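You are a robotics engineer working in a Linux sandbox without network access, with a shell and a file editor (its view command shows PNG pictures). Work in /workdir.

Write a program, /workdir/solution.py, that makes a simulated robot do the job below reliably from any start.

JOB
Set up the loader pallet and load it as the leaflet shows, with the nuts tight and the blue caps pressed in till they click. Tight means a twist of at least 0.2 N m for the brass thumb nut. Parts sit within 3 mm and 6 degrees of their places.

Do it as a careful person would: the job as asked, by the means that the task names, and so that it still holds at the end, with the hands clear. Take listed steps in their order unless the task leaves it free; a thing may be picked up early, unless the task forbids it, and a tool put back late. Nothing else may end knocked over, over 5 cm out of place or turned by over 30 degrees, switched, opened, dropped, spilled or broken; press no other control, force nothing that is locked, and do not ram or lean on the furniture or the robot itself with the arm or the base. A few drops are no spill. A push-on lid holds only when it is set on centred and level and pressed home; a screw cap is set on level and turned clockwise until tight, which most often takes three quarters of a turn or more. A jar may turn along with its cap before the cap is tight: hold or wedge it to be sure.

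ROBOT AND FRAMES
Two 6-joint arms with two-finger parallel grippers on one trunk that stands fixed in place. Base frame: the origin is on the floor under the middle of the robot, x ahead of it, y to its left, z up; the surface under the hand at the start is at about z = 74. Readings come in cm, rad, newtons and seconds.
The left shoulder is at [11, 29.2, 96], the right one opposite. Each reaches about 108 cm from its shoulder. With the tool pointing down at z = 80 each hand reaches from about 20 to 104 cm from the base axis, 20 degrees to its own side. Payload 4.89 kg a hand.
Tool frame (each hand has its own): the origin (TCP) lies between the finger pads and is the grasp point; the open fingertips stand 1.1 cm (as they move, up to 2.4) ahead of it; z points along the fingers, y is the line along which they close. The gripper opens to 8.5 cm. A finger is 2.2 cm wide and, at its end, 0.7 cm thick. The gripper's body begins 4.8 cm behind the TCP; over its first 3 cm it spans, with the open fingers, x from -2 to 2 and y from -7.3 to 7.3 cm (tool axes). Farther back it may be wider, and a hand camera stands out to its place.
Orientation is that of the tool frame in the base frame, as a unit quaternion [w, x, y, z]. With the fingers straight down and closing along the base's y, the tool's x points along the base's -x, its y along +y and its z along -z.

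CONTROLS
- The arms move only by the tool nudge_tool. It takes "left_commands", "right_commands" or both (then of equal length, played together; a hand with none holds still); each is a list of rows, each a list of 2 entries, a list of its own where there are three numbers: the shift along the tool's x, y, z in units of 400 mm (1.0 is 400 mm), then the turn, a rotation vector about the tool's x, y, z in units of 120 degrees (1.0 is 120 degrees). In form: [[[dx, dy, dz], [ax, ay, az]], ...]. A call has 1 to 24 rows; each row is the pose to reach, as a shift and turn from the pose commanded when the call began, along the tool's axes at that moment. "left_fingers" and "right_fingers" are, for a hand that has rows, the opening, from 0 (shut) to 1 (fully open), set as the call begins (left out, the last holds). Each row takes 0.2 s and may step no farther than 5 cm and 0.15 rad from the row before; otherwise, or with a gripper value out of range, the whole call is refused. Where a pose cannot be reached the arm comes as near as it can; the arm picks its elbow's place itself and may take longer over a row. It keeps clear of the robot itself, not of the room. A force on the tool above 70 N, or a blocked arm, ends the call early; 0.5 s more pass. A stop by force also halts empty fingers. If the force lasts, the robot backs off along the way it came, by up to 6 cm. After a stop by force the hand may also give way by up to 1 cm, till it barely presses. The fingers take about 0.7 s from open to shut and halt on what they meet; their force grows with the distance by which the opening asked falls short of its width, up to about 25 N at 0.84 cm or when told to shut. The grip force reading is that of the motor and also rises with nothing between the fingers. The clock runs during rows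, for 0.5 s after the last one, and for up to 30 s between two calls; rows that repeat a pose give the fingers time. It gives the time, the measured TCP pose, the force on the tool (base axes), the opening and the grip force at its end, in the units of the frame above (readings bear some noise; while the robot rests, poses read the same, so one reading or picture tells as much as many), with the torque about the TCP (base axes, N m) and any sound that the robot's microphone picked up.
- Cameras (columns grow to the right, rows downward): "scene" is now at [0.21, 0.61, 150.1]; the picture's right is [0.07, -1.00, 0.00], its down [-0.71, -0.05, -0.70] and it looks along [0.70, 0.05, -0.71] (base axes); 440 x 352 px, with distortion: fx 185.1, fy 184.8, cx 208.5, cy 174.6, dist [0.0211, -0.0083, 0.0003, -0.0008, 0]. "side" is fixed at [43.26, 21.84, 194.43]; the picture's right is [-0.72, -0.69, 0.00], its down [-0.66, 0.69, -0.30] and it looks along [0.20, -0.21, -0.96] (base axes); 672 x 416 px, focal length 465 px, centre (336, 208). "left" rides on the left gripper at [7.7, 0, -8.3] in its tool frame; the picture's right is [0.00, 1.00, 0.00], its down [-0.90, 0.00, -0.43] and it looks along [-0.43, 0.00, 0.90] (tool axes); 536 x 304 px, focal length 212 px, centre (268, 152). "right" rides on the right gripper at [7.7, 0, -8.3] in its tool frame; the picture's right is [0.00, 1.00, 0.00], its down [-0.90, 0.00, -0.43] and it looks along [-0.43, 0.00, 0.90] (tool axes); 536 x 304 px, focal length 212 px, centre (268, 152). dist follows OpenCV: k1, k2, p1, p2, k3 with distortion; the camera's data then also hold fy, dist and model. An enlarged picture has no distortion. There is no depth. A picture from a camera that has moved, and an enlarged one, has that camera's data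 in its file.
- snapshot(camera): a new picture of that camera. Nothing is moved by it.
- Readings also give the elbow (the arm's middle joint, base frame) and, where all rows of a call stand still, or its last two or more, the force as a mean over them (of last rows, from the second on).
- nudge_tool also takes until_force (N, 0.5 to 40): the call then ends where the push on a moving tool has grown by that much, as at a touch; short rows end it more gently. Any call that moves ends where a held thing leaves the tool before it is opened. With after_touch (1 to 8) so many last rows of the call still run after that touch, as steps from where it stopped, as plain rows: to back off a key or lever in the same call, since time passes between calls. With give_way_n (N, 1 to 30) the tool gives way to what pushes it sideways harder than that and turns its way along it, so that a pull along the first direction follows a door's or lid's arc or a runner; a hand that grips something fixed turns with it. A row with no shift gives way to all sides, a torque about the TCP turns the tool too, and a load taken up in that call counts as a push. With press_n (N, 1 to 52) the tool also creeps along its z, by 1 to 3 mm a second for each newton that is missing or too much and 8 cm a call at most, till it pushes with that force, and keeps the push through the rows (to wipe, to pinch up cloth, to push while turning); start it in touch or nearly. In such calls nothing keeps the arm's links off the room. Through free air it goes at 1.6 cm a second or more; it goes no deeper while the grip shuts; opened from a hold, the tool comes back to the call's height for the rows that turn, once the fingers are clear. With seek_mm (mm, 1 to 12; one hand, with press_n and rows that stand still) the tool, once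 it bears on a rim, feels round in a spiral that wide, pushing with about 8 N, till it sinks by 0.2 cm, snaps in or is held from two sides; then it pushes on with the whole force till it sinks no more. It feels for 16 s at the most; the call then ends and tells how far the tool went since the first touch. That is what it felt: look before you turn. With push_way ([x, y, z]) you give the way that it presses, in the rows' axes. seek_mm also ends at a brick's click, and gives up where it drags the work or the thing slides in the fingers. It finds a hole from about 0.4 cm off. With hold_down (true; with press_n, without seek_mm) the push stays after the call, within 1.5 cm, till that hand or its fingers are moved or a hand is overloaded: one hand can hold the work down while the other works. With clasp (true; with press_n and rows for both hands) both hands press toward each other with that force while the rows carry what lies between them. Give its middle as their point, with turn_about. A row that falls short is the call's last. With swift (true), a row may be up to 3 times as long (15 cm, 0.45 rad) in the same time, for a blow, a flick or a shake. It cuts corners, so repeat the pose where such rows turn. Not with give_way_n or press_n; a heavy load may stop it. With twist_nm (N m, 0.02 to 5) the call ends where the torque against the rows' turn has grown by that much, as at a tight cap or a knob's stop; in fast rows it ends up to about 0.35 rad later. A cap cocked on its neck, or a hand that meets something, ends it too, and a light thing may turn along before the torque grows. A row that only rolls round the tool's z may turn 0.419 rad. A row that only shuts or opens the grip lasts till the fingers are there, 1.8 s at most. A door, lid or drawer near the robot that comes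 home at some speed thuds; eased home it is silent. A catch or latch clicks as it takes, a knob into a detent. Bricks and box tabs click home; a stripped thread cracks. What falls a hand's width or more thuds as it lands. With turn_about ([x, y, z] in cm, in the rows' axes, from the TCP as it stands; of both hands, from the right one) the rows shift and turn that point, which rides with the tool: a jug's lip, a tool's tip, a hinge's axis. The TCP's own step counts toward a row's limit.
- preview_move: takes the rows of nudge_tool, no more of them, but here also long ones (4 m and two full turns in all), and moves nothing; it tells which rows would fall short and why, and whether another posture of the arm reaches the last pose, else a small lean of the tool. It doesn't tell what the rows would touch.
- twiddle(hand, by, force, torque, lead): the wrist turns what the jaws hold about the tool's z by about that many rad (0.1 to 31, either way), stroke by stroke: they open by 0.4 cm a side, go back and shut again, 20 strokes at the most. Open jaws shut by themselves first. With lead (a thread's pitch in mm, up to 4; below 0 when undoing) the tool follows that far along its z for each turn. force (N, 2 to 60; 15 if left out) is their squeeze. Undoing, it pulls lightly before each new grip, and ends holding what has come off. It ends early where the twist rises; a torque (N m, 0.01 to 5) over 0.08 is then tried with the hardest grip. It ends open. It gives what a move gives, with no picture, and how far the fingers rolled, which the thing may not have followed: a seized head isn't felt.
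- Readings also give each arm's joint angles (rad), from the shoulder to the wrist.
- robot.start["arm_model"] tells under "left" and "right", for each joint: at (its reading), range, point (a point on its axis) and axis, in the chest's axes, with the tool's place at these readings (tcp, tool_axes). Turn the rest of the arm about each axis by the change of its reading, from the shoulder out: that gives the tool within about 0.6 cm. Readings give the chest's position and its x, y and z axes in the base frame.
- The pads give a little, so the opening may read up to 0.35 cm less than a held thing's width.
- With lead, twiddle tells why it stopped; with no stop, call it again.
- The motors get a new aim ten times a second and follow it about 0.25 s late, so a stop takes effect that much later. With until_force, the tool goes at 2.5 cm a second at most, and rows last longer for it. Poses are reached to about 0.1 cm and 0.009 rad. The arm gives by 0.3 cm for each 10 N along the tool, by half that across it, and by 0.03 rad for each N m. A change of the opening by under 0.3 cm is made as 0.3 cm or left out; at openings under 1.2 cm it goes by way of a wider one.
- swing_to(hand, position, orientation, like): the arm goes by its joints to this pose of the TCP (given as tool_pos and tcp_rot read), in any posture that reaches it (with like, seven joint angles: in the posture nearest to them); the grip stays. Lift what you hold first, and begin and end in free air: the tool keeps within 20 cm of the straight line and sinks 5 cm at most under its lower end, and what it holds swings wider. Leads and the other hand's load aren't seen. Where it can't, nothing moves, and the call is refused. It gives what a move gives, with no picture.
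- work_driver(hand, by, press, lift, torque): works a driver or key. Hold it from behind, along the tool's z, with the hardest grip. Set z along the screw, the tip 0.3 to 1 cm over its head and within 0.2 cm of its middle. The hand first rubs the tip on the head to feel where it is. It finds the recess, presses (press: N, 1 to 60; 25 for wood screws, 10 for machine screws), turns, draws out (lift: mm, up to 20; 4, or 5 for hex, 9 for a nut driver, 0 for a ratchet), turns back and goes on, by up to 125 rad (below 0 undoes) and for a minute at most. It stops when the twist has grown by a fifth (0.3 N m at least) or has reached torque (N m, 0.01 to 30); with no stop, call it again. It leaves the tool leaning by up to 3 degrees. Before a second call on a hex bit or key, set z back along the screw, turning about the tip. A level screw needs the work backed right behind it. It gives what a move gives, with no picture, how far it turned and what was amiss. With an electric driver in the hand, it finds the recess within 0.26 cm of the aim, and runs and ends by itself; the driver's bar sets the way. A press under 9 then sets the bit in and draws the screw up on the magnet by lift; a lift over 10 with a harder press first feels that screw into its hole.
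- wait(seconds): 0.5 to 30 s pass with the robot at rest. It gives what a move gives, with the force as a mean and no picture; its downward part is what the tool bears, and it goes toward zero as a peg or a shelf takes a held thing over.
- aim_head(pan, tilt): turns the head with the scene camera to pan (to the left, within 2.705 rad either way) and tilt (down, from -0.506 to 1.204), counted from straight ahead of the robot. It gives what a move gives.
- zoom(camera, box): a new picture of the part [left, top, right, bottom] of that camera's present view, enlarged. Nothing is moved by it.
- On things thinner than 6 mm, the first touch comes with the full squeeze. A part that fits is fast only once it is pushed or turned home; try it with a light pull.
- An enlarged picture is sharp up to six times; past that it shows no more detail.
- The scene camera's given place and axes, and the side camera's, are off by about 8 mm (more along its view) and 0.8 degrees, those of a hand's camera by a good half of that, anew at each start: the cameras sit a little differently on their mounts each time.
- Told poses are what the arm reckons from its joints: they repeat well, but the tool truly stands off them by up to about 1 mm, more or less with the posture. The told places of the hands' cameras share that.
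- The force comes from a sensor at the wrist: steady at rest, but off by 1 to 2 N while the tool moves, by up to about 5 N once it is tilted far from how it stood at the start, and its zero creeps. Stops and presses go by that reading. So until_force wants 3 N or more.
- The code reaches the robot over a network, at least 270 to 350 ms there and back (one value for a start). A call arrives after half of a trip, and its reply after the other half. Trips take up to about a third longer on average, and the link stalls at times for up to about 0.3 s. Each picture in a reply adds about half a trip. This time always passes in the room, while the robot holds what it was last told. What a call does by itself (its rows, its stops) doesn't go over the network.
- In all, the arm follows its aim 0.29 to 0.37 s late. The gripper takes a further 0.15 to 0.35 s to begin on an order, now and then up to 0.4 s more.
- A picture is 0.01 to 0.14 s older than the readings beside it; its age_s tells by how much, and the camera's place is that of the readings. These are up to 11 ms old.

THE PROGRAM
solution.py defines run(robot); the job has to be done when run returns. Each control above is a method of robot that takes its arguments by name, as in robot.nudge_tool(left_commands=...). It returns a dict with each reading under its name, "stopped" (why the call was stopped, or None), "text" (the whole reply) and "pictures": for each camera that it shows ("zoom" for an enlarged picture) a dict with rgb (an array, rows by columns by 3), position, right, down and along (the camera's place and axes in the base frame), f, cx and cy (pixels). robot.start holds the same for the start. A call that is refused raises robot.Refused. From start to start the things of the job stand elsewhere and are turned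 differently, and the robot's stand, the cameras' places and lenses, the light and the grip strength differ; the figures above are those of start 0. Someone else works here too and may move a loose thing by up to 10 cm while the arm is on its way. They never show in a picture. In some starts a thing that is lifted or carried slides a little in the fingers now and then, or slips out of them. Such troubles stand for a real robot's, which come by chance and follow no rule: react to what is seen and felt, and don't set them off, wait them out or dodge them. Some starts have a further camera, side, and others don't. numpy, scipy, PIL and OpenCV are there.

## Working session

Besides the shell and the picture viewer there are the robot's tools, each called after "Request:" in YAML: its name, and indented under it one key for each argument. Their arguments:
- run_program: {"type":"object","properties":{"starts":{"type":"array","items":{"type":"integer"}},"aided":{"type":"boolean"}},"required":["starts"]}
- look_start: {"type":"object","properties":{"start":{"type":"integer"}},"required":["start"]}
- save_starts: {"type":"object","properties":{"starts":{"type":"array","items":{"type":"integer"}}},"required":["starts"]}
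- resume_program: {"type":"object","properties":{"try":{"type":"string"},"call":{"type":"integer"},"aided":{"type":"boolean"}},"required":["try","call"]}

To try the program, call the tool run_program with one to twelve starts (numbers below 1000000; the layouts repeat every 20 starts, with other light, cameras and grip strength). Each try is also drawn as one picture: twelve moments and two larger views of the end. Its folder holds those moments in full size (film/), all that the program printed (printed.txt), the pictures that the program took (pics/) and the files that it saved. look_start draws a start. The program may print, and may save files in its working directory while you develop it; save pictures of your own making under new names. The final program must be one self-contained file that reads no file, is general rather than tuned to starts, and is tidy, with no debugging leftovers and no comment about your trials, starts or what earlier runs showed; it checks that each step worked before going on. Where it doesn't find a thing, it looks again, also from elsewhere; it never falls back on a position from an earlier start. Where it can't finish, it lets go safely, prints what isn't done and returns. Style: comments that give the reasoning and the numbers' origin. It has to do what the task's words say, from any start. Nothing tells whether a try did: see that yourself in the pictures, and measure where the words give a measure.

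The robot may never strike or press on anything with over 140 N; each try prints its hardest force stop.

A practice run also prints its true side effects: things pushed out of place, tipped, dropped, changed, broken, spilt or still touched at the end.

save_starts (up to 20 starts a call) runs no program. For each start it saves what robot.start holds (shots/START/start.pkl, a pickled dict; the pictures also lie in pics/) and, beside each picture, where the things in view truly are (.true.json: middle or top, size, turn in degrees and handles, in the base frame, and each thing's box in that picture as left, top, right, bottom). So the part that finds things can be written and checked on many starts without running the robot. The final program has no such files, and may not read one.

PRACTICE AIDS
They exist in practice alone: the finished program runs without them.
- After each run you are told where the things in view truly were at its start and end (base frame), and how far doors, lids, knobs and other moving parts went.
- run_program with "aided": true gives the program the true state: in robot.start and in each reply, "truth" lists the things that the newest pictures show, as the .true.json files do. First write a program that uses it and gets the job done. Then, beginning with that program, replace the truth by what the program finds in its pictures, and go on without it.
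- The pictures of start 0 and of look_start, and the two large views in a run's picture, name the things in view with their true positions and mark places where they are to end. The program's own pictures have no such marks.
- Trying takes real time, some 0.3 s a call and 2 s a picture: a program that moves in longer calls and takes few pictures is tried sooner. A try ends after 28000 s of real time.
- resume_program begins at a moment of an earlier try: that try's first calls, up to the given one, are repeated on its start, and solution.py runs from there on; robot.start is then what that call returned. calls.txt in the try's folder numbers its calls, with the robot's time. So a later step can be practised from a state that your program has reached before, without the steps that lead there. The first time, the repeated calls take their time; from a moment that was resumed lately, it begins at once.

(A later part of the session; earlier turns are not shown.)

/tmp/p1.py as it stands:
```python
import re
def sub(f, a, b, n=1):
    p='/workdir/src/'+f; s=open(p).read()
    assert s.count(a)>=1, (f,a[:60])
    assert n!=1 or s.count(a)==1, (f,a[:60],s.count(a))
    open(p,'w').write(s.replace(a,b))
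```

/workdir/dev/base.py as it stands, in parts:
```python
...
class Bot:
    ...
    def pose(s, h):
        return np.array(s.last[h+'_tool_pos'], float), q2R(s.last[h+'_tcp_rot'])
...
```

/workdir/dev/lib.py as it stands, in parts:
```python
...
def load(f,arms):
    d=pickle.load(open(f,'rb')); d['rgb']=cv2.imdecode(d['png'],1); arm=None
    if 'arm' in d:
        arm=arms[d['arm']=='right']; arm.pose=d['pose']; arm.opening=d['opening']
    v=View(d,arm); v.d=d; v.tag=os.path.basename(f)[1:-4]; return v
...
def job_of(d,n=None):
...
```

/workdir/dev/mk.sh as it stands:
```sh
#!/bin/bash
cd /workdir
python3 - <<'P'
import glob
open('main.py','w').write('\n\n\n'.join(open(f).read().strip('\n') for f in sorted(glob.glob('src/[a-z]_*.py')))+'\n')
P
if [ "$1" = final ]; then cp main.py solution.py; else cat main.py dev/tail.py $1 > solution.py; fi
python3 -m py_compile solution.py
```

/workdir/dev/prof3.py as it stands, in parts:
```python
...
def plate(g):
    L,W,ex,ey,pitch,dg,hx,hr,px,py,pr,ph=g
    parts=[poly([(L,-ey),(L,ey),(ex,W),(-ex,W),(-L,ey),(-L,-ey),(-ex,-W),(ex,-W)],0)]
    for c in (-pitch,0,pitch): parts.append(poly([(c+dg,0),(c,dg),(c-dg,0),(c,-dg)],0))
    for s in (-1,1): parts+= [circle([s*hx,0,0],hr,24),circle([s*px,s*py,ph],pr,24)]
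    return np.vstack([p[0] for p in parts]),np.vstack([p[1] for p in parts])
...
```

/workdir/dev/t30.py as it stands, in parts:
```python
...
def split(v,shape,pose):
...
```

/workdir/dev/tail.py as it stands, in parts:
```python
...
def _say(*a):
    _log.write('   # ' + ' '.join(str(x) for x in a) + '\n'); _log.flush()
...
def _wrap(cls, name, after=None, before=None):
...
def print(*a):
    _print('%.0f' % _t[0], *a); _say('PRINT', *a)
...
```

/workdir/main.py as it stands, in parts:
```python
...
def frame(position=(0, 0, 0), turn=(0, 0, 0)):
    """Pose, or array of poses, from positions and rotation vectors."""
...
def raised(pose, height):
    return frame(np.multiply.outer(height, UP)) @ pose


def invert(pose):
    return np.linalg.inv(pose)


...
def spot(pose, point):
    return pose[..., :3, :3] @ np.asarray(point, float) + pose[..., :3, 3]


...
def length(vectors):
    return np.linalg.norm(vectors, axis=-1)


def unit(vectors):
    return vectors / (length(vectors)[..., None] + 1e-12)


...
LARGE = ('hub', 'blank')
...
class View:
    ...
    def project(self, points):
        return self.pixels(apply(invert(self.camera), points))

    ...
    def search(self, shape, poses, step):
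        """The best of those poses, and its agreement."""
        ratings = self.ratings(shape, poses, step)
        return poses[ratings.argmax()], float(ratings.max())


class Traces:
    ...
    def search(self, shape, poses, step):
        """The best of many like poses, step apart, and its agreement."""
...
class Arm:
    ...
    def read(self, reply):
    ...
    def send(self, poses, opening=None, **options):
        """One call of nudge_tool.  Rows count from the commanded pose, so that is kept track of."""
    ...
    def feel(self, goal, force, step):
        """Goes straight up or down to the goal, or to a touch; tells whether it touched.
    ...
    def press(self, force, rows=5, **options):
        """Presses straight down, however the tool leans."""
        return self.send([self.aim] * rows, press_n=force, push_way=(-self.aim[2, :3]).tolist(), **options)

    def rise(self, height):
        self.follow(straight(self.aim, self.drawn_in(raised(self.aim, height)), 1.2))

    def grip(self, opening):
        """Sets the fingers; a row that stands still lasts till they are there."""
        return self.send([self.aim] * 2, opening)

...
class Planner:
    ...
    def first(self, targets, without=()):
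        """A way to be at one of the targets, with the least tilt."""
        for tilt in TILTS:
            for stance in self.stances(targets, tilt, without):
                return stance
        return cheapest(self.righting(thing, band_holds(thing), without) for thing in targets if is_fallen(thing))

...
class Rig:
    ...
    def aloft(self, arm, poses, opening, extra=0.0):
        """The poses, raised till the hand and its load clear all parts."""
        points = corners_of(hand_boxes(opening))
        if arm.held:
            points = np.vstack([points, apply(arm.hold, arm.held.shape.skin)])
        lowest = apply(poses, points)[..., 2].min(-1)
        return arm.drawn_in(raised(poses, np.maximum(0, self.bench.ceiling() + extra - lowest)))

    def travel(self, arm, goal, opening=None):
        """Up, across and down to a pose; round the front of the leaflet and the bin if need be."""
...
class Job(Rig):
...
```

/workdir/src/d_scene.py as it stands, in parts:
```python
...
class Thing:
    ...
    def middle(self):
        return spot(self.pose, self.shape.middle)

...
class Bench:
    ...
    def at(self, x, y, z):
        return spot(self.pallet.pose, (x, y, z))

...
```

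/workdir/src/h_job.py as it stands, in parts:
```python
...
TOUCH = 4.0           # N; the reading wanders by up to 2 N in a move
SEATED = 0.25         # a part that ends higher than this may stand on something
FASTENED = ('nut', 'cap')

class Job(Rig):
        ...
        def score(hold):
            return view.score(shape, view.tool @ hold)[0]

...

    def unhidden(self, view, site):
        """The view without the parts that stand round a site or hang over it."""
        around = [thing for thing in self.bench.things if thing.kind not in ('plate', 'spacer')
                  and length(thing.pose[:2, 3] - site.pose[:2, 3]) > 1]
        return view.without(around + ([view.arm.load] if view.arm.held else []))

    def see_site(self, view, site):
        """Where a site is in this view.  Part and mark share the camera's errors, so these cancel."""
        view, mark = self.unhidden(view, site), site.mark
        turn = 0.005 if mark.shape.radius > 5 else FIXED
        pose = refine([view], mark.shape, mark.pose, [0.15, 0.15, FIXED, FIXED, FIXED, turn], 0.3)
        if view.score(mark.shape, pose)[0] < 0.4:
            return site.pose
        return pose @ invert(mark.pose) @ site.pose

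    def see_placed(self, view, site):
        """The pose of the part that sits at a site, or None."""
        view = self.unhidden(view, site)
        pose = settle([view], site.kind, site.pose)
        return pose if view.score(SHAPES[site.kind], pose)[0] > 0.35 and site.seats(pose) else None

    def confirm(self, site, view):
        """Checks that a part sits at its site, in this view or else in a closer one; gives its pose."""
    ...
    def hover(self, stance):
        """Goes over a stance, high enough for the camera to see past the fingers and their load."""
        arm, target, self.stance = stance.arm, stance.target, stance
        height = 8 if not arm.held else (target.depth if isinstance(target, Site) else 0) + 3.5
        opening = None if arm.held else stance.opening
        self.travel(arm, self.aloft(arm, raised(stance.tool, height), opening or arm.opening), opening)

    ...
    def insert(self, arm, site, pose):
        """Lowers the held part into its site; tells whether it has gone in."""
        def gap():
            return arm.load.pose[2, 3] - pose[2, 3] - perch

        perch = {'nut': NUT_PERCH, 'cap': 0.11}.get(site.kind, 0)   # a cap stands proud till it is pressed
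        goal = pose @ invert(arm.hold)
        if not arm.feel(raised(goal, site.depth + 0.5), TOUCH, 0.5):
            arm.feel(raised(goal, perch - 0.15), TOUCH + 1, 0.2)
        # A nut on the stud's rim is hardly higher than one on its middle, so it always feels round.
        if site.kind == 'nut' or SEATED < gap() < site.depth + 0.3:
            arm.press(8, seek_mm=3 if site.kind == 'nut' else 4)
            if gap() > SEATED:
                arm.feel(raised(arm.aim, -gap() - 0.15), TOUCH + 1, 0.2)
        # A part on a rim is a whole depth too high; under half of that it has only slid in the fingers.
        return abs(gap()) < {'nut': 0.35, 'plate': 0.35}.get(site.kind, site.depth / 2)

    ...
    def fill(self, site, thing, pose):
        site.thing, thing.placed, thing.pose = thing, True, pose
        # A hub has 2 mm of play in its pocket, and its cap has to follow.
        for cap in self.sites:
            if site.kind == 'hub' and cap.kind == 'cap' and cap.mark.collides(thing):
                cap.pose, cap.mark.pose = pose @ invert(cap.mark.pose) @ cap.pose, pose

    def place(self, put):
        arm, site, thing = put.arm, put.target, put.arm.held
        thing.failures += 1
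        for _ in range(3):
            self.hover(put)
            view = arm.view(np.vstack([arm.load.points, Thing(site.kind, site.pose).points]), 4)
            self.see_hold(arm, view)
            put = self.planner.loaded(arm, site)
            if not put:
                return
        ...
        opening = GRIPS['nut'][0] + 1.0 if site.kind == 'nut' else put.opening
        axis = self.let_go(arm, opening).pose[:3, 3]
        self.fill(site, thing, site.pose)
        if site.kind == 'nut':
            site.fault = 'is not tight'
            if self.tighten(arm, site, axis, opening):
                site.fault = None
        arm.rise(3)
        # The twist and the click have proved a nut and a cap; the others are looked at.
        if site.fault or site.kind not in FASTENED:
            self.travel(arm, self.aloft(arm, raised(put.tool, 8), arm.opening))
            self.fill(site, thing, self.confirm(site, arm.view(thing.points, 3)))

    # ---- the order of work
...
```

```bash
cd /workdir; cat > dev/t40.py <<'E'
import re,glob,sys,numpy as np,collections
np.set_printoptions(suppress=True,precision=2,linewidth=200)
R=collections.defaultdict(list)
for f in sorted(glob.glob('/workdir/runs/%s_*/moves.txt'%sys.argv[1])):
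    L=open(f).read().split('\n'); cur=[]
    for l in L:
        if '<insert<' in l:
            m=re.search(r'-> (\[.*?\]) err (\[.*?\]).*F (\[.*?\])',l); cur.append((l.split()[2].split('<')[0],eval(m[1]),eval(m[2]),eval(m[3]),'stopped in' in l,l))
        elif '# INSERT' in l:
            p=l.split(); xy=[float(x) for x in re.search(r'\[(.*)\]',l)[1].split()]
            R[p[2]].append((f.split('/')[3],cur,float(p[4]),p[5],xy)); cur=[]
for k,v in R.items():
    xy=np.array([x[4] for x in v]); e1=np.array([x[1][0][2][:2] for x in v])
    ns=[x for x in v if not any(c[0]=='press' for c in x[1])]
    print(k,len(v),'seeks',len(v)-len(ns),'err1 mean',e1.mean(0),'sd',e1.std(0), 'noseek xy',ns and (np.mean([x[4] for x in ns],0),np.std([x[4] for x in ns],0)))
    if k!='nut':
      for x in v:
        if any(c[0]=='press' for c in x[1]) or np.hypot(*x[4])>0.14:
            z0=x[1][-1][1][2]
            print('   ',x[0],' | '.join('%s z%+.2f e%s F%s%s'%(c[0],c[1][2]-z0,c[2][:2],c[3],'*'*c[4]) for c in x[1]),x[2:])
E
python3 dev/t40.py '02[12]' | cut -c1-260
```

```text
spacer 80 seeks 14 err1 mean [0.02 0.  ] sd [0.04 0.04] noseek xy (array([ 0.02, -0.  ]), array([0.04, 0.03]))
    021_start42 feel z+3.40 e[-0.06, -0.05] F[-0.8, 0.6, 0.1] | feel z+2.77 e[0.01, 0.02] F[-0.5, 0.1, -0.6]* | press z+0.00 e[0.11, 0.06] F[-0.5, 0.1, 0.2]* (0.05, 'True', [0.1, 0.07])
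    021_start45 feel z+3.40 e[0.13, -0.02] F[-0.1, 0.1, 0.0] | feel z+2.77 e[0.07, -0.01] F[-0.5, 0.9, 0.3]* | press z+0.00 e[-0.08, 0.04] F[-0.3, 0.5, 0.9]* (0.01, 'True', [-0.01, 0.02])
    021_start46 feel z+3.39 e[0.06, 0.04] F[-0.5, -0.6, 0.7] | feel z+2.81 e[0.04, 0.04] F[-0.7, 0.9, 1.3]* | press z+0.00 e[-0.11, 0.07] F[-0.3, 0.0, 1.5]* (0.03, 'True', [-0.03, 0.1])
    021_start48 feel z+3.41 e[-0.01, -0.04] F[-0.2, 0.4, -0.1] | feel z+2.79 e[0.01, -0.04] F[-0.6, -0.1, -0.9]* | press z+0.00 e[-0.14, 0.08] F[0.1, 0.2, 0.9]* (0.02, 'True', [-0.11, 0.03])
    021_start48 feel z+3.41 e[0.09, 0.03] F[1.0, -1.3, -0.3] | feel z+2.77 e[0.09, 0.02] F[-2.1, -0.9, 4.4]* | press z+0.00 e[-0.18, -0.08] F[1.6, -0.2, 0.1]* (-0.01, 'True', [-0.06, -0.05])
    021_start49 feel z+3.36 e[0.03, 0.06] F[0.3, -0.4, 0.8] | feel z+2.72 e[-0.02, 0.03] F[0.1, -0.6, 0.3]* | press z+0.00 e[-0.09, -0.11] F[0.3, 0.2, 1.2]* (0.09, 'True', [-0.08, -0.05])
    021_start49 feel z+3.30 e[0.04, 0.0] F[-0.2, -0.2, 1.3] | feel z+2.76 e[0.02, 0.0] F[-0.6, -0.3, 1.5]* | press z+0.00 e[-0.12, -0.1] F[-0.1, 0.5, 1.2]* (0.09, 'True', [-0.09, -0.07])
    022_start50 feel z+3.38 e[0.07, 0.02] F[-0.2, -0.4, 0.4] | feel z+1.96 e[0.01, 0.02] F[-0.5, -0.3, 0.2]* | press z+0.00 e[-0.1, -0.02] F[0.2, 0.3, 1.0]* (0.02, 'True', [-0.06, 0.01])
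    022_start51 feel z+3.33 e[0.06, 0.04] F[0.7, 0.2, 0.4] | feel z+2.77 e[0.02, 0.03] F[0.6, 0.1, 0.0]* | press z+0.00 e[-0.13, -0.11] F[0.7, 1.4, 0.8]* (0.03, 'True', [-0.09, -0.07])
    022_start52 feel z+3.43 e[0.0, -0.12] F[0.2, 0.6, 0.3] | feel z+2.70 e[-0.01, -0.04] F[-1.0, 1.1, -0.1]* | press z+0.00 e[-0.05, 0.08] F[0.9, 0.3, 1.6]* (-0.0, 'True', [-0.02, 0.03])
    022_start54 feel z+3.37 e[-0.02, -0.04] F[-0.1, -0.5, -0.3] | feel z+2.80 e[-0.01, -0.03] F[-1.2, 0.3, 0.5]* | press z+0.00 e[-0.17, 0.08] F[0.4, 0.3, 0.3]* (0.11, 'True', [-0.14, 0.06])
    022_start54 feel z+3.29 e[0.02, 0.02] F[-0.2, -0.1, 0.0] | feel z+2.72 e[-0.04, 0.04] F[-0.9, -0.1, -0.4]* | press z+0.00 e[-0.16, 0.05] F[0.9, -0.3, 0.4]* (0.12, 'True', [-0.16, 0.09])
    022_start55 feel z+3.36 e[0.0, -0.02] F[-0.6, -1.1, 2.0] | feel z+2.71 e[-0.03, 0.04] F[-1.2, -0.3, 3.1]* | press z+0.00 e[-0.03, 0.02] F[-0.2, -0.9, 2.7]* (0.07, 'True', [-0.05, 0.05])
    022_start56 feel z+3.30 e[0.03, -0.05] F[0.3, 0.0, 0.3] | feel z+2.74 e[0.04, 0.02] F[0.6, 1.1, 0.2]* | press z+0.00 e[-0.09, 0.1] F[0.4, 0.3, 0.7]* (0.07, 'True', [-0.03, 0.12])
plate 40 seeks 9 err1 mean [ 0.03 -0.01] sd [0.04 0.04] noseek xy (array([ 0.02, -0.01]), array([0.03, 0.03]))
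    021_start40 feel z+2.24 e[0.05, 0.0] F[-0.3, -0.3, -2.4] | feel z+1.55 e[0.02, -0.05] F[-0.8, -0.9, -2.1]* | press z+0.00 e[0.18, -0.29] F[-2.4, 8.4, 5.1] (-0.01, 'True', [0.19, -0.13])
    021_start41 feel z+2.27 e[0.05, -0.05] F[-0.3, -0.4, -2.1] | feel z+1.43 e[0.04, 0.01] F[-0.1, 0.7, -2.7]* | press z+0.00 e[-0.04, 0.06] F[13.7, -0.6, 4.5] (-0.23, 'True', [0.21, 0.32])
    021_start44 feel z+2.25 e[0.06, -0.01] F[-0.4, 0.0, -2.0] | feel z+0.66 e[0.04, 0.03] F[-1.0, 1.5, -2.5]* | press z+0.00 e[0.07, 0.03] F[-0.7, -0.4, 5.4] (-0.15, 'True', [0.15, 0.21])
    021_start46 feel z+1.87 e[-0.03, -0.05] F[-0.1, 0.2, -2.2] | feel z+1.49 e[-0.02, -0.04] F[-0.2, 0.0, -2.8]* | press z+0.00 e[0.04, -0.23] F[-0.7, 0.5, -1.7]* (0.17, 'True', [0.03, -0.19])
    021_start46 feel z+2.00 e[-0.01, 0.06] F[0.2, -0.2, -2.7] | feel z+1.27 e[-0.04, 0.01] F[0.2, -0.8, -3.0]* | press z+0.00 e[-0.03, -0.17] F[1.2, 0.4, -2.1]* (-0.1, 'True', [-0.04, -0.17])
    022_start53 feel z+2.16 e[0.02, -0.02] F[0.4, 0.1, -1.8] | feel z+0.72 e[0.04, -0.06] F[-0.2, -0.6, -2.1]* | press z+0.00 e[0.11, -0.17] F[0.1, -2.0, 5.5] (-0.1, 'True', [0.23, -0.05])
    022_start53 feel z+2.18 e[0.04, 0.02] F[0.0, 0.0, -2.0] | feel z+1.37 e[0.05, -0.01] F[-0.2, 0.2, -3.0]* | press z+0.00 e[-0.02, -0.26] F[6.5, 5.7, 4.5] (-0.14, 'True', [0.09, -0.16])
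    022_start55 feel z+2.08 e[0.08, -0.06] F[0.2, -0.3, -2.7] | feel z+1.32 e[0.03, -0.05] F[-0.1, -0.7, -3.2]* | press z+0.00 e[-0.13, -0.07] F[2.1, 7.9, 5.6] (-0.06, 'True', [0.08, 0.06])
    022_start58 feel z+2.35 e[0.02, -0.02] F[-0.2, 0.1, -2.4] | feel z+1.48 e[0.0, 0.1] F[0.1, 1.8, -3.6]* | press z+0.00 e[0.16, 0.08] F[-1.9, -1.3, 5.3] (-0.19, 'True', [-0.12, 0.11])
nut 80 seeks 80 err1 mean [0.02 0.01] sd [0.03 0.04] noseek xy []
hub 60 seeks 0 err1 mean [ 0.02 -0.  ] sd [0.05 0.04] noseek xy (array([ 0.02, -0.01]), array([0.04, 0.06]))
    021_start45 feel z+2.43 e[0.12, -0.11] F[-0.1, 0.4, -5.4] | feel z+0.00 e[0.15, -0.04] F[-0.6, -0.2, -3.5]* (0.04, 'True', [0.18, -0.07])
    021_start49 feel z+2.42 e[0.06, -0.05] F[-0.2, -1.4, -5.7] | feel z+0.00 e[0.07, -0.06] F[-0.1, -0.9, -4.6]* (0.08, 'True', [0.11, -0.1])
cap 60 seeks 9 err1 mean [ 0.01 -0.01] sd [0.03 0.04] noseek xy (array([0.02, 0.  ]), array([0.03, 0.04]))
    021_start40 feel z+1.39 e[0.08, 0.01] F[-1.1, -1.1, 0.2] | feel z+0.10 e[0.04, -0.04] F[-1.5, -0.8, 1.4]* | press z+0.00 e[0.0, -0.24] F[3.0, 0.1, 8.0] (0.16, 'True', [0.07, -0.25])
    021_start42 feel z+1.50 e[-0.02, 0.04] F[0.4, 0.0, -0.6] | feel z+0.86 e[-0.01, -0.01] F[0.6, -0.4, -0.5]* | press z+0.00 e[0.04, 0.12] F[-3.9, 0.4, 7.3] (-0.07, 'True', [0.01, 0.1])
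    021_start45 feel z+1.68 e[-0.04, -0.07] F[-0.2, -0.2, 1.8] | feel z+1.03 e[0.04, -0.05] F[-0.1, 0.5, 1.0]* | press z+0.00 e[-0.16, -0.17] F[2.2, -3.6, 9.7] (-0.07, 'True', [-0.07, -0.23])
    021_start48 feel z+1.84 e[0.04, 0.02] F[0.8, 0.3, 1.1] | feel z+1.03 e[0.02, -0.01] F[0.6, -0.1, 1.7]* | press z+0.00 e[0.06, -0.11] F[0.4, 4.8, 7.8] (-0.33, 'True', [0.09, -0.07])
    022_start51 feel z+1.54 e[0.04, -0.03] F[0.7, 0.3, 1.1] | feel z+0.75 e[0.01, -0.02] F[0.5, 0.3, 0.7]* | press z+0.00 e[-0.25, -0.54] F[6.3, 5.1, 7.9] (-0.02, 'True', [-0.2, -0.52])
    022_start52 feel z+1.78 e[0.01, 0.04] F[-0.2, -0.2, 0.6] | feel z+0.98 e[0.07, 0.03] F[-0.1, -0.1, 2.2]* | press z+0.00 e[-0.07, -0.04] F[0.0, -0.5, 3.2]* (-0.27, 'True', [0.01, 0.0])
    022_start54 feel z+1.58 e[0.08, -0.01] F[1.1, -0.1, 0.2] | feel z+0.90 e[0.06, -0.01] F[0.6, -0.6, -0.5]* | press z+0.00 e[-0.3, -0.08] F[0.1, 0.4, 7.7] (-0.01, 'True', [-0.25, -0.09])
    022_start56 feel z+1.41 e[0.05, -0.01] F[1.2, -0.7, 0.9] | feel z+0.76 e[0.06, -0.02] F[0.6, -0.8, 0.5]* | press z+0.00 e[-0.41, -0.38] F[8.4, 3.3, 8.9] (0.09, 'True', [-0.28, -0.38])
    022_start59 feel z+1.49 e[0.04, -0.03] F[-0.6, -0.6, 0.6] | feel z+0.88 e[0.02, -0.02] F[-0.6, -0.4, 0.7]* | press z+0.00 e[-0.27, 0.04] F[-3.4, -1.6, 8.9] (-0.04, 'True', [-0.25, 0.04])
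blank 60 seeks 0 err1 mean [0.02 0.01] sd [0.04 0.03] noseek xy (array([0.04, 0.01]), array([0.04, 0.04]))
    021_start44 feel z+2.59 e[0.08, 0.05] F[0.6, 0.3, -6.1] | feel z+0.00 e[0.13, 0.03] F[-0.1, 0.7, -5.5] (-0.05, 'True', [0.16, 0.02])
    021_start45 feel z+2.51 e[0.06, 0.04] F[-0.3, 0.1, -6.7] | feel z+0.00 e[0.08, 0.1] F[-1.0, 1.1, -2.5] (0.01, 'True', [0.1, 0.1])
marker 20 seeks 1 err1 mean [ 0.03 -0.01] sd [0.04 0.04] noseek xy (array([ 0.02, -0.01]), array([0.03, 0.03]))
    021_start45 feel z+1.02 e[-0.03, 0.04] F[0.0, 0.2, 1.1] | feel z+0.66 e[0.0, -0.1] F[-0.3, -0.7, 1.3]* | press z-0.01 e[-0.08, -0.06] F[-0.2, -3.0, 8.7] | feel z+0.00 e[-0.06, -0.01] F[1.3, -0.6, 2.3]* (0.39, 'True', [0.03, -0.19])
```

```bash
cd /workdir; python3 - <<'E'
exec(open('/tmp/p1.py').read())
sub('h_job.py','''FASTENED = (''','''CENTRED = 0.17        # from a pocket's middle: the job's 0.3, less the plate's play and the camera's error
FASTENED = (''')
sub('h_job.py','''    def unhidden(self, view, site):
        """The view without the parts that stand round a site or hang over it."""
        around = [thing for thing in self.bench.things if thing.kind not in ('plate', 'spacer')
                  and length(thing.pose[:2, 3] - site.pose[:2, 3]) > 1]
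''','''    def unhidden(self, view, subject):
        """The view without the parts that stand round a thing or a site, hang over it or stand in a plate."""
        around = [thing for thing in self.bench.things if thing.kind not in ('plate', 'spacer')
                  and (subject.kind == 'plate' or length(thing.pose[:2, 3] - subject.pose[:2, 3]) > 1)]
''')
sub('h_job.py','''        view, mark = self.unhidden(view, site), site.mark
''','''        view, mark = self.unhidden(view, site.mark), site.mark
''')
sub('h_job.py','''        # A nut on the stud's rim is hardly higher than one on its middle, so it always feels round.
''','''        # Feeling round would drag a hub about its pocket, and the bore's chamfer mostly guides a cap in.
        if site.kind == 'cap' and gap() > SEATED:
            arm.press(10, 8)
        # A nut on the stud's rim is hardly higher than one on its middle, so it always feels round.
''')
sub('h_job.py','''    def place(self, put):
''','''    def review(self, put, site):
        """Looks at a site from over the stance; gives the way from its part to its middle."""
        arm, thing = put.arm, site.thing
        self.travel(arm, self.aloft(arm, raised(put.tool, 8), arm.opening))
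        view = arm.view(thing.points, 3)
        self.fill(site, thing, self.confirm(site, view))
        return (self.see_site(view, site) - thing.pose)[:3, 3]

    def centre(self, put):
        """Sets a hub or blank back to its pocket's middle if need be: it has 0.28 cm of play to the corners."""
        arm, pockets = put.arm, [site for site in self.sites if site.kind in LARGE and site.thing]
        site = min(pockets, key=lambda site: length(site.pose[:2, 3] - put.pose[:2, 3]))
        for _ in range(3):
            shift = self.review(put, site)
            take = length(shift) > CENTRED and Planner(self.bench, [arm]).first([site.thing], [put.target.thing])
            if not take:
                return
            self.hover(take)
            if not arm.feel(take.tool, TOUCH, 0.5):
                arm.grip(0)
                lifted = raised(arm.aim, 0.4)    # the arm gives by half of that under the weight
                arm.send([lifted, lifted, frame(shift) @ lifted])
                arm.feel(raised(arm.aim, -0.55), TOUCH + 1, 0.2)
                arm.grip(take.opening)
            arm.rise(3)

    def place(self, put):
''')
sub('h_job.py','''        # The twist and the click have proved a nut and a cap; the others are looked at.
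        if site.fault or site.kind not in FASTENED:
            self.travel(arm, self.aloft(arm, raised(put.tool, 8), arm.opening))
            self.fill(site, thing, self.confirm(site, arm.view(thing.points, 3)))
''','''        if site.kind in ('cap', *LARGE):
            self.centre(put)
        elif site.fault or site.kind != 'nut':    # the twist has proved a tight nut
            self.review(put, site)
''')
E
sed -i "s/self.unhidden(view, site)/self.unhidden(view, site)/" dev/tail.py
cat >> dev/tail.py <<'E'
_wrap(Job, 'review', lambda m, r, self, put, site: site.kind in LARGE and _say('SHIFT', put.target.kind, site.pose[:2, 3].round(1), r[:2], 'CENTRING' * bool(length(r) > CENTRED)))
E
dev/mk.sh; cd dev; cat > t41.py <<'E'
from lib import *
# relative measure in the after-views of a batch
import re
for d in sys.argv[1:]:
    s=int(d.split('start')[1]); txt=open(f'/workdir/runs/{d}/moves.txt').read(); out=[]
    for m in re.finditer(r'PLACED (\d+)_place (hub|blank) +(\[.*?\])',txt):
        n=int(m[1]); J=job_of(d,n+1); v=load(glob.glob(f'/workdir/runs/{d}/v{m[1]}*')[0],J.arms)
        st=[si for si in J.sites if si.kind==m[2] and si.thing]; 
        si=min(st,key=lambda si:length(v.project(spot(si.pose,(0,0,3.5)))-v.size/2))
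        p=J.see_placed(v,si); q=J.see_site(v,si)
        u=J.unhidden(v,si.mark); sc=u.score(si.mark.shape,q@invert(si.pose)@si.mark.pose)
        pre=re.findall(r'SITE \d+_place plate +(\[.*?\])',txt[:m.start()])[-1]
        print(d,m[1],m[2],si.pose[:2,3].round(1),'part',(p-si.pose)[:2,3],'plate',(q-si.pose)[:2,3],'before',pre[:13],'rel',(p-q)[:2,3],np.round(sc,2))
E
python3 t41.py 021_start40 021_start44 021_start45 021_start47 022_start52 022_start55
```

```text
021_start40 137 hub [83.4 -6.9] part [ 0.14 -0.22] plate [ 0.04 -0.13] before [ 0.09 -0.17  rel [ 0.1  -0.08] [0.92 0.21]
021_start40 140 hub [83.4  1.1] part [ 0.1 -0.2] plate [ 0.05 -0.17] before [ 0.06 -0.18  rel [ 0.05 -0.03] [0.93 0.3 ]
021_start40 148 hub [83.4  9.1] part [ 0.12 -0.12] plate [ 0.06 -0.12] before [ 0.12 -0.16  rel [ 0.06 -0.  ] [0.96 0.18]
021_start40 158 blank [74.6  9.1] part [-0.04 -0.05] plate [-0.02 -0.01] before [-0.03 -0.03  rel [-0.02 -0.04] [0.96 0.29]
021_start40 161 blank [74.6  1.1] part [ 0.   -0.01] plate [-0.01  0.02] before [ 0.02 -0.01  rel [ 0.01 -0.03] [0.93 0.29]
021_start40 165 blank [74.6 -6.9] part [ 0.13 -0.01] plate [0.02 0.03] before [-0.    0.02  rel [ 0.11 -0.04] [0.89 0.19]
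021_start44 074 hub [68.4 -4.1] part [-0.02  0.06] plate [0.01 0.07] before [ 0.02  0.15  rel [-0.02 -0.02] [0.87 0.39]
021_start44 077 hub [ 68.3 -12.1] part [-0.02  0.1 ] plate [-0.02  0.08] before [-0.04  0.14  rel [-0.    0.02] [0.93 0.22]
021_start44 080 hub [68.4  3.9] part [0.02 0.25] plate [0.04 0.09] before [ 0.02  0.14  rel [-0.02  0.15] [0.9  0.16]
021_start44 107 blank [59.6  3.9] part [-0.01 -0.07] plate [ 0.02 -0.04] before [ 0.01 -0.11  rel [-0.03 -0.03] [0.96 0.22]
021_start44 110 blank [59.6 -4.1] part [ 0.11 -0.12] plate [ 0.01 -0.05] before [-0.01 -0.12  rel [ 0.1  -0.07] [0.92 0.25]
021_start44 113 blank [ 59.5 -12.1] part [-0.05 -0.14] plate [0.01 0.01] before [-0.   -0.08  rel [-0.05 -0.15] [0.89 0.19]
021_start45 077 hub [83.4 -6.9] part [ 0.13 -0.07] plate [ 0.09 -0.01] before [ 0.08 -0.04  rel [ 0.04 -0.06] [0.83 0.19]
021_start45 080 hub [83.4  1.1] part [ 0.14 -0.1 ] plate [ 0.12 -0.11] before [ 0.06 -0.    rel [0.02 0.01] [0.82 0.23]
021_start45 083 hub [83.4  9.1] part [ 0.16 -0.1 ] plate [ 0.04 -0.13] before [ 0.02 -0.01  rel [0.11 0.03] [0.89 0.16]
021_start45 092 blank [74.6  1.1] part [-0.04  0.03] plate [-0.04 -0.  ] before [-0.08 -0.    rel [0.   0.03] [0.95 0.35]
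021_start45 095 blank [74.6  9.1] part [0.03 0.06] plate [-0.03  0.02] before [-0.05 -0.    rel [0.07 0.04] [0.96 0.24]
021_start45 098 blank [74.6 -6.9] part [-0.06  0.03] plate [-0.05  0.05] before [-0.05  0.01  rel [-0.   -0.02] [0.95 0.21]
021_start47 101 hub [ 73.3 -22. ] part [0.04 0.12] plate [0.   0.05] before [-0.02  0.13  rel [0.04 0.07] [0.91 0.21]
021_start47 114 hub [ 73.4 -14. ] part [0.07 0.13] plate [0.01 0.07] before [ 0.05  0.07  rel [0.06 0.06] [0.9  0.32]
021_start47 117 hub [73.4 -6. ] part [0.04 0.01] plate [-0.01  0.02] before [0.01 0.08 0. rel [ 0.05 -0.01] [0.9 0.2]
021_start47 126 blank [64.6 -6. ] part [ 0.09 -0.02] plate [-0.    0.08] before [-0.04 -0.01  rel [ 0.1 -0.1] [0.95 0.27]
021_start47 129 blank [ 64.6 -14. ] part [ 0.12 -0.07] plate [0.02 0.07] before [-0.01  0.02  rel [ 0.11 -0.13] [0.94 0.25]
021_start47 132 blank [ 64.5 -22. ] part [0.17 0.15] plate [0.02 0.07] before [-0.    0.08  rel [0.15 0.08] [0.9  0.21]
022_start52 069 hub [73.4 -9. ] part [0.03 0.06] plate [0.04 0.  ] before [ 0.02 -0.05  rel [-0.01  0.05] [0.74 0.29]
022_start52 072 hub [ 73.4 -17. ] part [ 0.09 -0.11] plate [ 0.01 -0.03] before [-0.01 -0.04  rel [ 0.08 -0.08] [0.86 0.21]
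022_start52 075 hub [73.4 -1. ] part [ 0.02 -0.05] plate [0.05 0.03] before [ 0.01 -0.02  rel [-0.03 -0.07] [0.84 0.23]
022_start52 084 blank [64.6 -1. ] part [ 0.12 -0.08] plate [0.08 0.  ] before [ 0.11 -0.08  rel [ 0.05 -0.09] [0.94 0.23]
022_start52 087 blank [64.6 -9. ] part [ 0.17 -0.05] plate [0.06 0.01] before [ 0.12 -0.04  rel [ 0.1  -0.06] [0.92 0.26]
022_start52 090 blank [ 64.6 -17. ] part [ 0.21 -0.07] plate [ 0.11 -0.07] before [ 0.07 -0.03  rel [0.1 0. ] [0.9 0.2]
022_start55 098 hub [83.4 -9. ] part [ 0.01 -0.09] plate [ 0.02 -0.13] before [ 0.02 -0.08  rel [-0.01  0.03] [0.9  0.32]
022_start55 101 hub [ 83.4 -17. ] part [ 0.   -0.08] plate [-0.   -0.05] before [ 0.01 -0.06  rel [ 0.01 -0.03] [0.87 0.19]
022_start55 104 hub [83.4 -1. ] part [0.09 0.07] plate [ 0.06 -0.09] before [ 0.03 -0.06  rel [0.03 0.16] [0.91 0.2 ]
022_start55 141 blank [74.6 -1. ] part [0.06 0.14] plate [-0.02  0.06] before [-0.03  0.07  rel [0.08 0.08] [0.96 0.18]
022_start55 144 blank [74.6 -9. ] part [-0.02  0.05] plate [-0.06  0.06] before [-0.02  0.07  rel [ 0.04 -0.02] [0.92 0.36]
022_start55 149 blank [ 74.6 -17. ] part [-0.01  0.03] plate [-0.04  0.06] before [-0.03  0.07  rel [ 0.03 -0.03] [0.93 0.2 ]
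```

```bash
cd /workdir; cat > dev/x_offset.py <<'E'


# ---- test only: mis-aim hubs, blanks and caps
_oinsert = Job.insert
_rng = {}
def _insert(self, arm, site, pose):
    rng = _rng.setdefault('r', np.random.default_rng(int(abs(sum(self.robot.start['left_tool_pos'])) * 100)))
    d = np.zeros(3)
    if site.kind in LARGE and rng.random() < 0.5: d[rng.integers(2)] = rng.choice([-0.2, 0.2])
    if site.kind == 'cap': d[:2] = rng.uniform(0.08, 0.26) * unit(rng.normal(size=2))
    if d.any(): _say('MISAIM', site.kind, d[:2])
    return _oinsert(self, arm, site, frame(d) @ pose)
Job.insert = _insert
E
dev/mk.sh dev/x_offset.py; cp -r src dev/snap/024
```

```text
(no output)
```

Request:
run_program:
  starts: [51,59,46,48]
  aided: true

```text
start 51: the program ran to its end; ended at 1340 s after 558 calls; force stops 0; side effects: none; picture: runs/023_start51/film.png
truly, at the start (base frame, cm): plate spacer middle [43.8, -1.1, 74.8], turned -97.0 degrees; plate spacer middle [75.4, 18.4, 74.8], turned -8.0 degrees; plate spacer middle [71.4, 20.0, 74.8], turned -34.0 degrees; plate spacer middle [63.9, 40.3, 74.8], turned -134.0 degrees; pocket plate middle [45.5, 24.9, 76.0], turned 108.0 degrees; pocket plate middle [52.8, -9.5, 76.3], turned -177.0 degrees; cast blank middle [78.9, 31.3, 77.7], turned 1.0 degrees; finished hub middle [67.5, -27.0, 77.6], turned -144.0 degrees; cast blank middle [69.7, 27.3, 77.7], turned -80.0 degrees; finished hub middle [45.7, -39.9, 77.6], turned -56.0 degrees; cast blank middle [73.0, 45.4, 77.7], turned 135.0 degrees; finished hub middle [63.4, -38.7, 77.6], turned -82.0 degrees; yellow lot marker middle [78.6, -43.3, 76.9], turned -128.0 degrees; brass thumb nut middle [76.5, 8.3, 74.8], turned 146.0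 degrees; brass thumb nut middle [49.6, 5.2, 74.8], turned -59.0 degrees; brass thumb nut middle [57.7, 46.0, 74.8], turned -154.0 degrees
truly, at the end (base frame, cm): plate spacer middle [68.4, -17.8, 75.9], turned -142.0 degrees; plate spacer middle [59.6, 9.8, 75.9], turned -22.0 degrees; plate spacer middle [59.6, -17.7, 75.9], turned -78.0 degrees; plate spacer middle [68.4, 9.8, 75.9], turned -133.0 degrees; pocket plate middle [59.6, -4.0, 77.8], turned 90.0 degrees; pocket plate middle [68.4, -4.1, 77.8], turned 90.0 degrees; cast blank middle [59.7, -4.0, 78.9], turned -28.0 degrees; finished hub middle [68.4, -11.9, 78.8], turned -130.0 degrees; cast blank middle [59.7, 4.1, 78.9], turned -95.0 degrees; finished hub middle [68.4, 3.9, 78.8], turned -11.0 degrees; cast blank middle [59.6, -11.9, 78.9], turned 92.0 degrees; finished hub middle [68.5, -4.1, 78.8], turned -52.0 degrees; yellow lot marker middle [64.1, -21.9, 78.1], turned -90.0 degrees; brass thumb nut middle [68.4, -17.8, 78.0], turned 173.0 degrees; brass thumb nut middle [59.6, -17.8, 78.0], turned -97.0 degrees; brass thumb nut middle [59.6, 9.8, 78.0], turned 151.0 degrees
380 a nut was missed by the fingers
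1340 done

start 59: the program ran to its end; ended at 1324 s after 559 calls; force stops 0; side effects: none; picture: runs/023_start59/film.png
truly, at the start (base frame, cm): plate spacer middle [49.1, 38.2, 74.8], turned -111.0 degrees; plate spacer middle [77.1, -10.8, 74.8], turned -104.0 degrees; plate spacer middle [63.6, 34.9, 74.8], turned -77.0 degrees; plate spacer middle [61.5, 49.8, 74.8], turned 84.0 degrees; pocket plate middle [45.7, 14.5, 76.5], turned -106.0 degrees; pocket plate middle [45.9, -19.3, 76.5], turned -90.0 degrees; cast blank middle [72.2, 18.8, 77.7], turned 88.0 degrees; finished hub middle [55.8, -27.6, 77.6], turned 79.0 degrees; cast blank middle [84.5, 29.6, 77.7], turned -50.0 degrees; finished hub middle [65.1, -30.0, 77.6], turned -90.0 degrees; cast blank middle [69.1, 43.5, 77.7], turned 34.0 degrees; finished hub middle [62.1, -44.4, 77.6], turned -109.0 degrees; yellow lot marker middle [87.0, -37.8, 76.9], turned -51.0 degrees; brass thumb nut middle [65.2, 16.4, 74.8], turned 58.0 degrees; brass thumb nut middle [80.2, 2.9, 74.8], turned 12.0 degrees; brass thumb nut middle [64.2, 25.7, 74.8], turned -85.0 degrees
truly, at the end (base frame, cm): plate spacer middle [59.6, 9.8, 75.9], turned -171.0 degrees; plate spacer middle [68.4, -17.8, 75.9], turned -133.0 degrees; plate spacer middle [59.6, -17.8, 75.9], turned -137.0 degrees; plate spacer middle [68.3, 9.8, 75.9], turned 39.0 degrees; pocket plate middle [59.6, -3.9, 77.8], turned -90.0 degrees; pocket plate middle [68.4, -4.0, 77.8], turned -90.0 degrees; cast blank middle [59.7, -3.8, 78.9], turned 60.0 degrees; finished hub middle [68.4, -12.0, 78.8], turned 94.0 degrees; cast blank middle [59.6, -11.9, 78.9], turned -80.0 degrees; finished hub middle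 [68.4, 4.1, 78.8], turned -61.0 degrees; cast blank middle [59.6, 4.1, 78.9], turned -10.0 degrees; finished hub middle [68.5, -4.0, 78.8], turned -76.0 degrees; yellow lot marker middle [64.0, -21.9, 78.1], turned -90.0 degrees; brass thumb nut middle [59.6, -17.8, 78.0], turned 24.0 degrees; brass thumb nut middle [68.4, 9.8, 78.0], turned -1.0 degrees; brass thumb nut middle [68.4, -17.8, 78.0], turned -53.0 degrees
1324 done

start 46: the program ran to its end; ended at 1418 s after 569 calls; force stops 0; side effects: none; picture: runs/023_start46/film.png
truly, at the start (base frame, cm): plate spacer middle [73.3, 51.0, 74.8], turned -91.0 degrees; plate spacer middle [86.2, 19.0, 74.8], turned 50.0 degrees; plate spacer middle [68.1, 33.9, 74.8], turned -77.0 degrees; plate spacer middle [93.2, 24.1, 74.8], turned -18.0 degrees; pocket plate middle [58.6, 12.2, 76.5], turned -86.0 degrees; pocket plate middle [60.6, -20.9, 76.5], turned -94.0 degrees; cast blank middle [80.0, 37.1, 77.7], turned -107.0 degrees; finished hub middle [86.9, -31.1, 77.6], turned 2.0 degrees; cast blank middle [60.8, 36.2, 77.7], turned 111.0 degrees; finished hub middle [73.5, -31.4, 77.6], turned -73.0 degrees; cast blank middle [90.6, 36.3, 77.7], turned 32.0 degrees; finished hub middle [75.9, -56.7, 77.6], turned 26.0 degrees; yellow lot marker middle [66.7, -43.6, 76.9], turned -80.0 degrees; brass thumb nut middle [80.7, 19.5, 74.8], turned -97.0 degrees; brass thumb nut middle [73.7, 27.1, 74.8], turned 36.0 degrees; brass thumb nut middle [83.1, 27.2, 74.8], turned 58.0 degrees
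truly, at the end (base frame, cm): plate spacer middle [74.6, 9.8, 75.9], turned -121.0 degrees; plate spacer middle [83.4, -17.8, 75.9], turned 21.0 degrees; plate spacer middle [74.6, -17.8, 75.9], turned -91.0 degrees; plate spacer middle [83.4, 9.8, 75.9], turned -2.0 degrees; pocket plate middle [74.6, -4.0, 77.8], turned -90.0 degrees; pocket plate middle [83.4, -4.0, 77.8], turned -90.0 degrees; cast blank middle [74.6, -12.2, 78.9], turned -139.0 degrees; finished hub middle [83.3, -4.0, 78.8], turned 27.0 degrees; cast blank middle [74.6, 3.9, 78.9], turned 81.0 degrees; finished hub middle [83.3, -12.0, 78.8], turned -61.0 degrees; cast blank middle [74.6, -3.9, 78.9], turned 2.0 degrees; finished hub middle [83.5, 4.0, 78.8], turned 68.0 degrees; yellow lot marker middle [79.0, -22.0, 78.1], turned -90.0 degrees; brass thumb nut middle [74.6, 9.8, 78.0], turned -120.0 degrees; brass thumb nut middle [83.4, -17.8, 78.0], turned -16.0 degrees; brass thumb nut middle [83.4, 9.8, 78.0], turned 170.0 degrees
560 a nut was missed by the fingers
1418 done

start 48: the program ran to its end; ended at 2669 s after 937 calls; force stops 0; side effects: none; picture: runs/023_start48/film.png
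truly, at the start (base frame, cm): plate spacer middle [93.7, -4.2, 74.8], turned -137.0 degrees; plate spacer middle [82.0, 40.9, 74.8], turned 76.0 degrees; plate spacer middle [86.7, 42.2, 74.8], turned -10.0 degrees; plate spacer middle [90.8, 38.4, 74.8], turned 160.0 degrees; pocket plate middle [63.4, 22.1, 76.0], turned -82.0 degrees; pocket plate middle [64.7, -19.3, 76.5], turned 46.0 degrees; cast blank middle [90.3, 10.2, 77.7], turned 107.0 degrees; finished hub middle [85.7, -32.1, 77.6], turned 22.0 degrees; cast blank middle [93.1, 23.7, 77.7], turned 46.0 degrees; finished hub middle [89.8, -43.9, 77.6], turned 124.0 degrees; cast blank middle [79.0, 12.9, 77.7], turned -105.0 degrees; finished hub middle [80.8, -61.0, 77.6], turned -50.0 degrees; yellow lot marker middle [94.5, -54.4, 76.9], turned 159.0 degrees; brass thumb nut middle [81.0, 36.4, 74.8], turned 33.0 degrees; brass thumb nut middle [54.0, -7.1, 74.8], turned 115.0 degrees; brass thumb nut middle [82.1, 22.7, 74.8], turned -159.0 degrees
truly, at the end (base frame, cm): plate spacer middle [83.4, -22.8, 75.9], turned -152.0 degrees; plate spacer middle [74.6, -22.8, 75.9], turned 47.0 degrees; plate spacer middle [83.4, 4.9, 75.9], turned -10.0 degrees; plate spacer middle [74.6, 4.8, 75.9], turned 130.0 degrees; pocket plate middle [83.4, -9.0, 77.8], turned 90.0 degrees; pocket plate middle [74.7, -9.0, 77.8], turned 90.0 degrees; cast blank middle [90.3, 10.2, 77.7], turned 107.0 degrees; finished hub middle [83.5, -17.0, 78.8], turned 33.0 degrees; cast blank middle [93.1, 23.7, 77.7], turned 46.0 degrees; finished hub middle [83.1, -9.1, 78.8], turned 171.0 degrees; cast blank middle [79.0, 12.9, 77.7], turned -105.0 degrees; finished hub middle [83.5, -0.9, 78.8], turned -6.0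 degrees; yellow lot marker middle [94.5, -54.4, 76.9], turned 159.0 degrees; brass thumb nut middle [74.6, 4.8, 78.0], turned 105.0 degrees; brass thumb nut middle [74.6, -22.8, 78.0], turned 86.0 degrees; brass thumb nut middle [83.4, 4.8, 78.0], turned -110.0 degrees
1240 a hub does not show at its site
2662 giving up: a hub is not to be found
2669 not done: a hub is not in place; a blank is not in place; a blank is not in place; a blank is not in place; a marker is not in place
```

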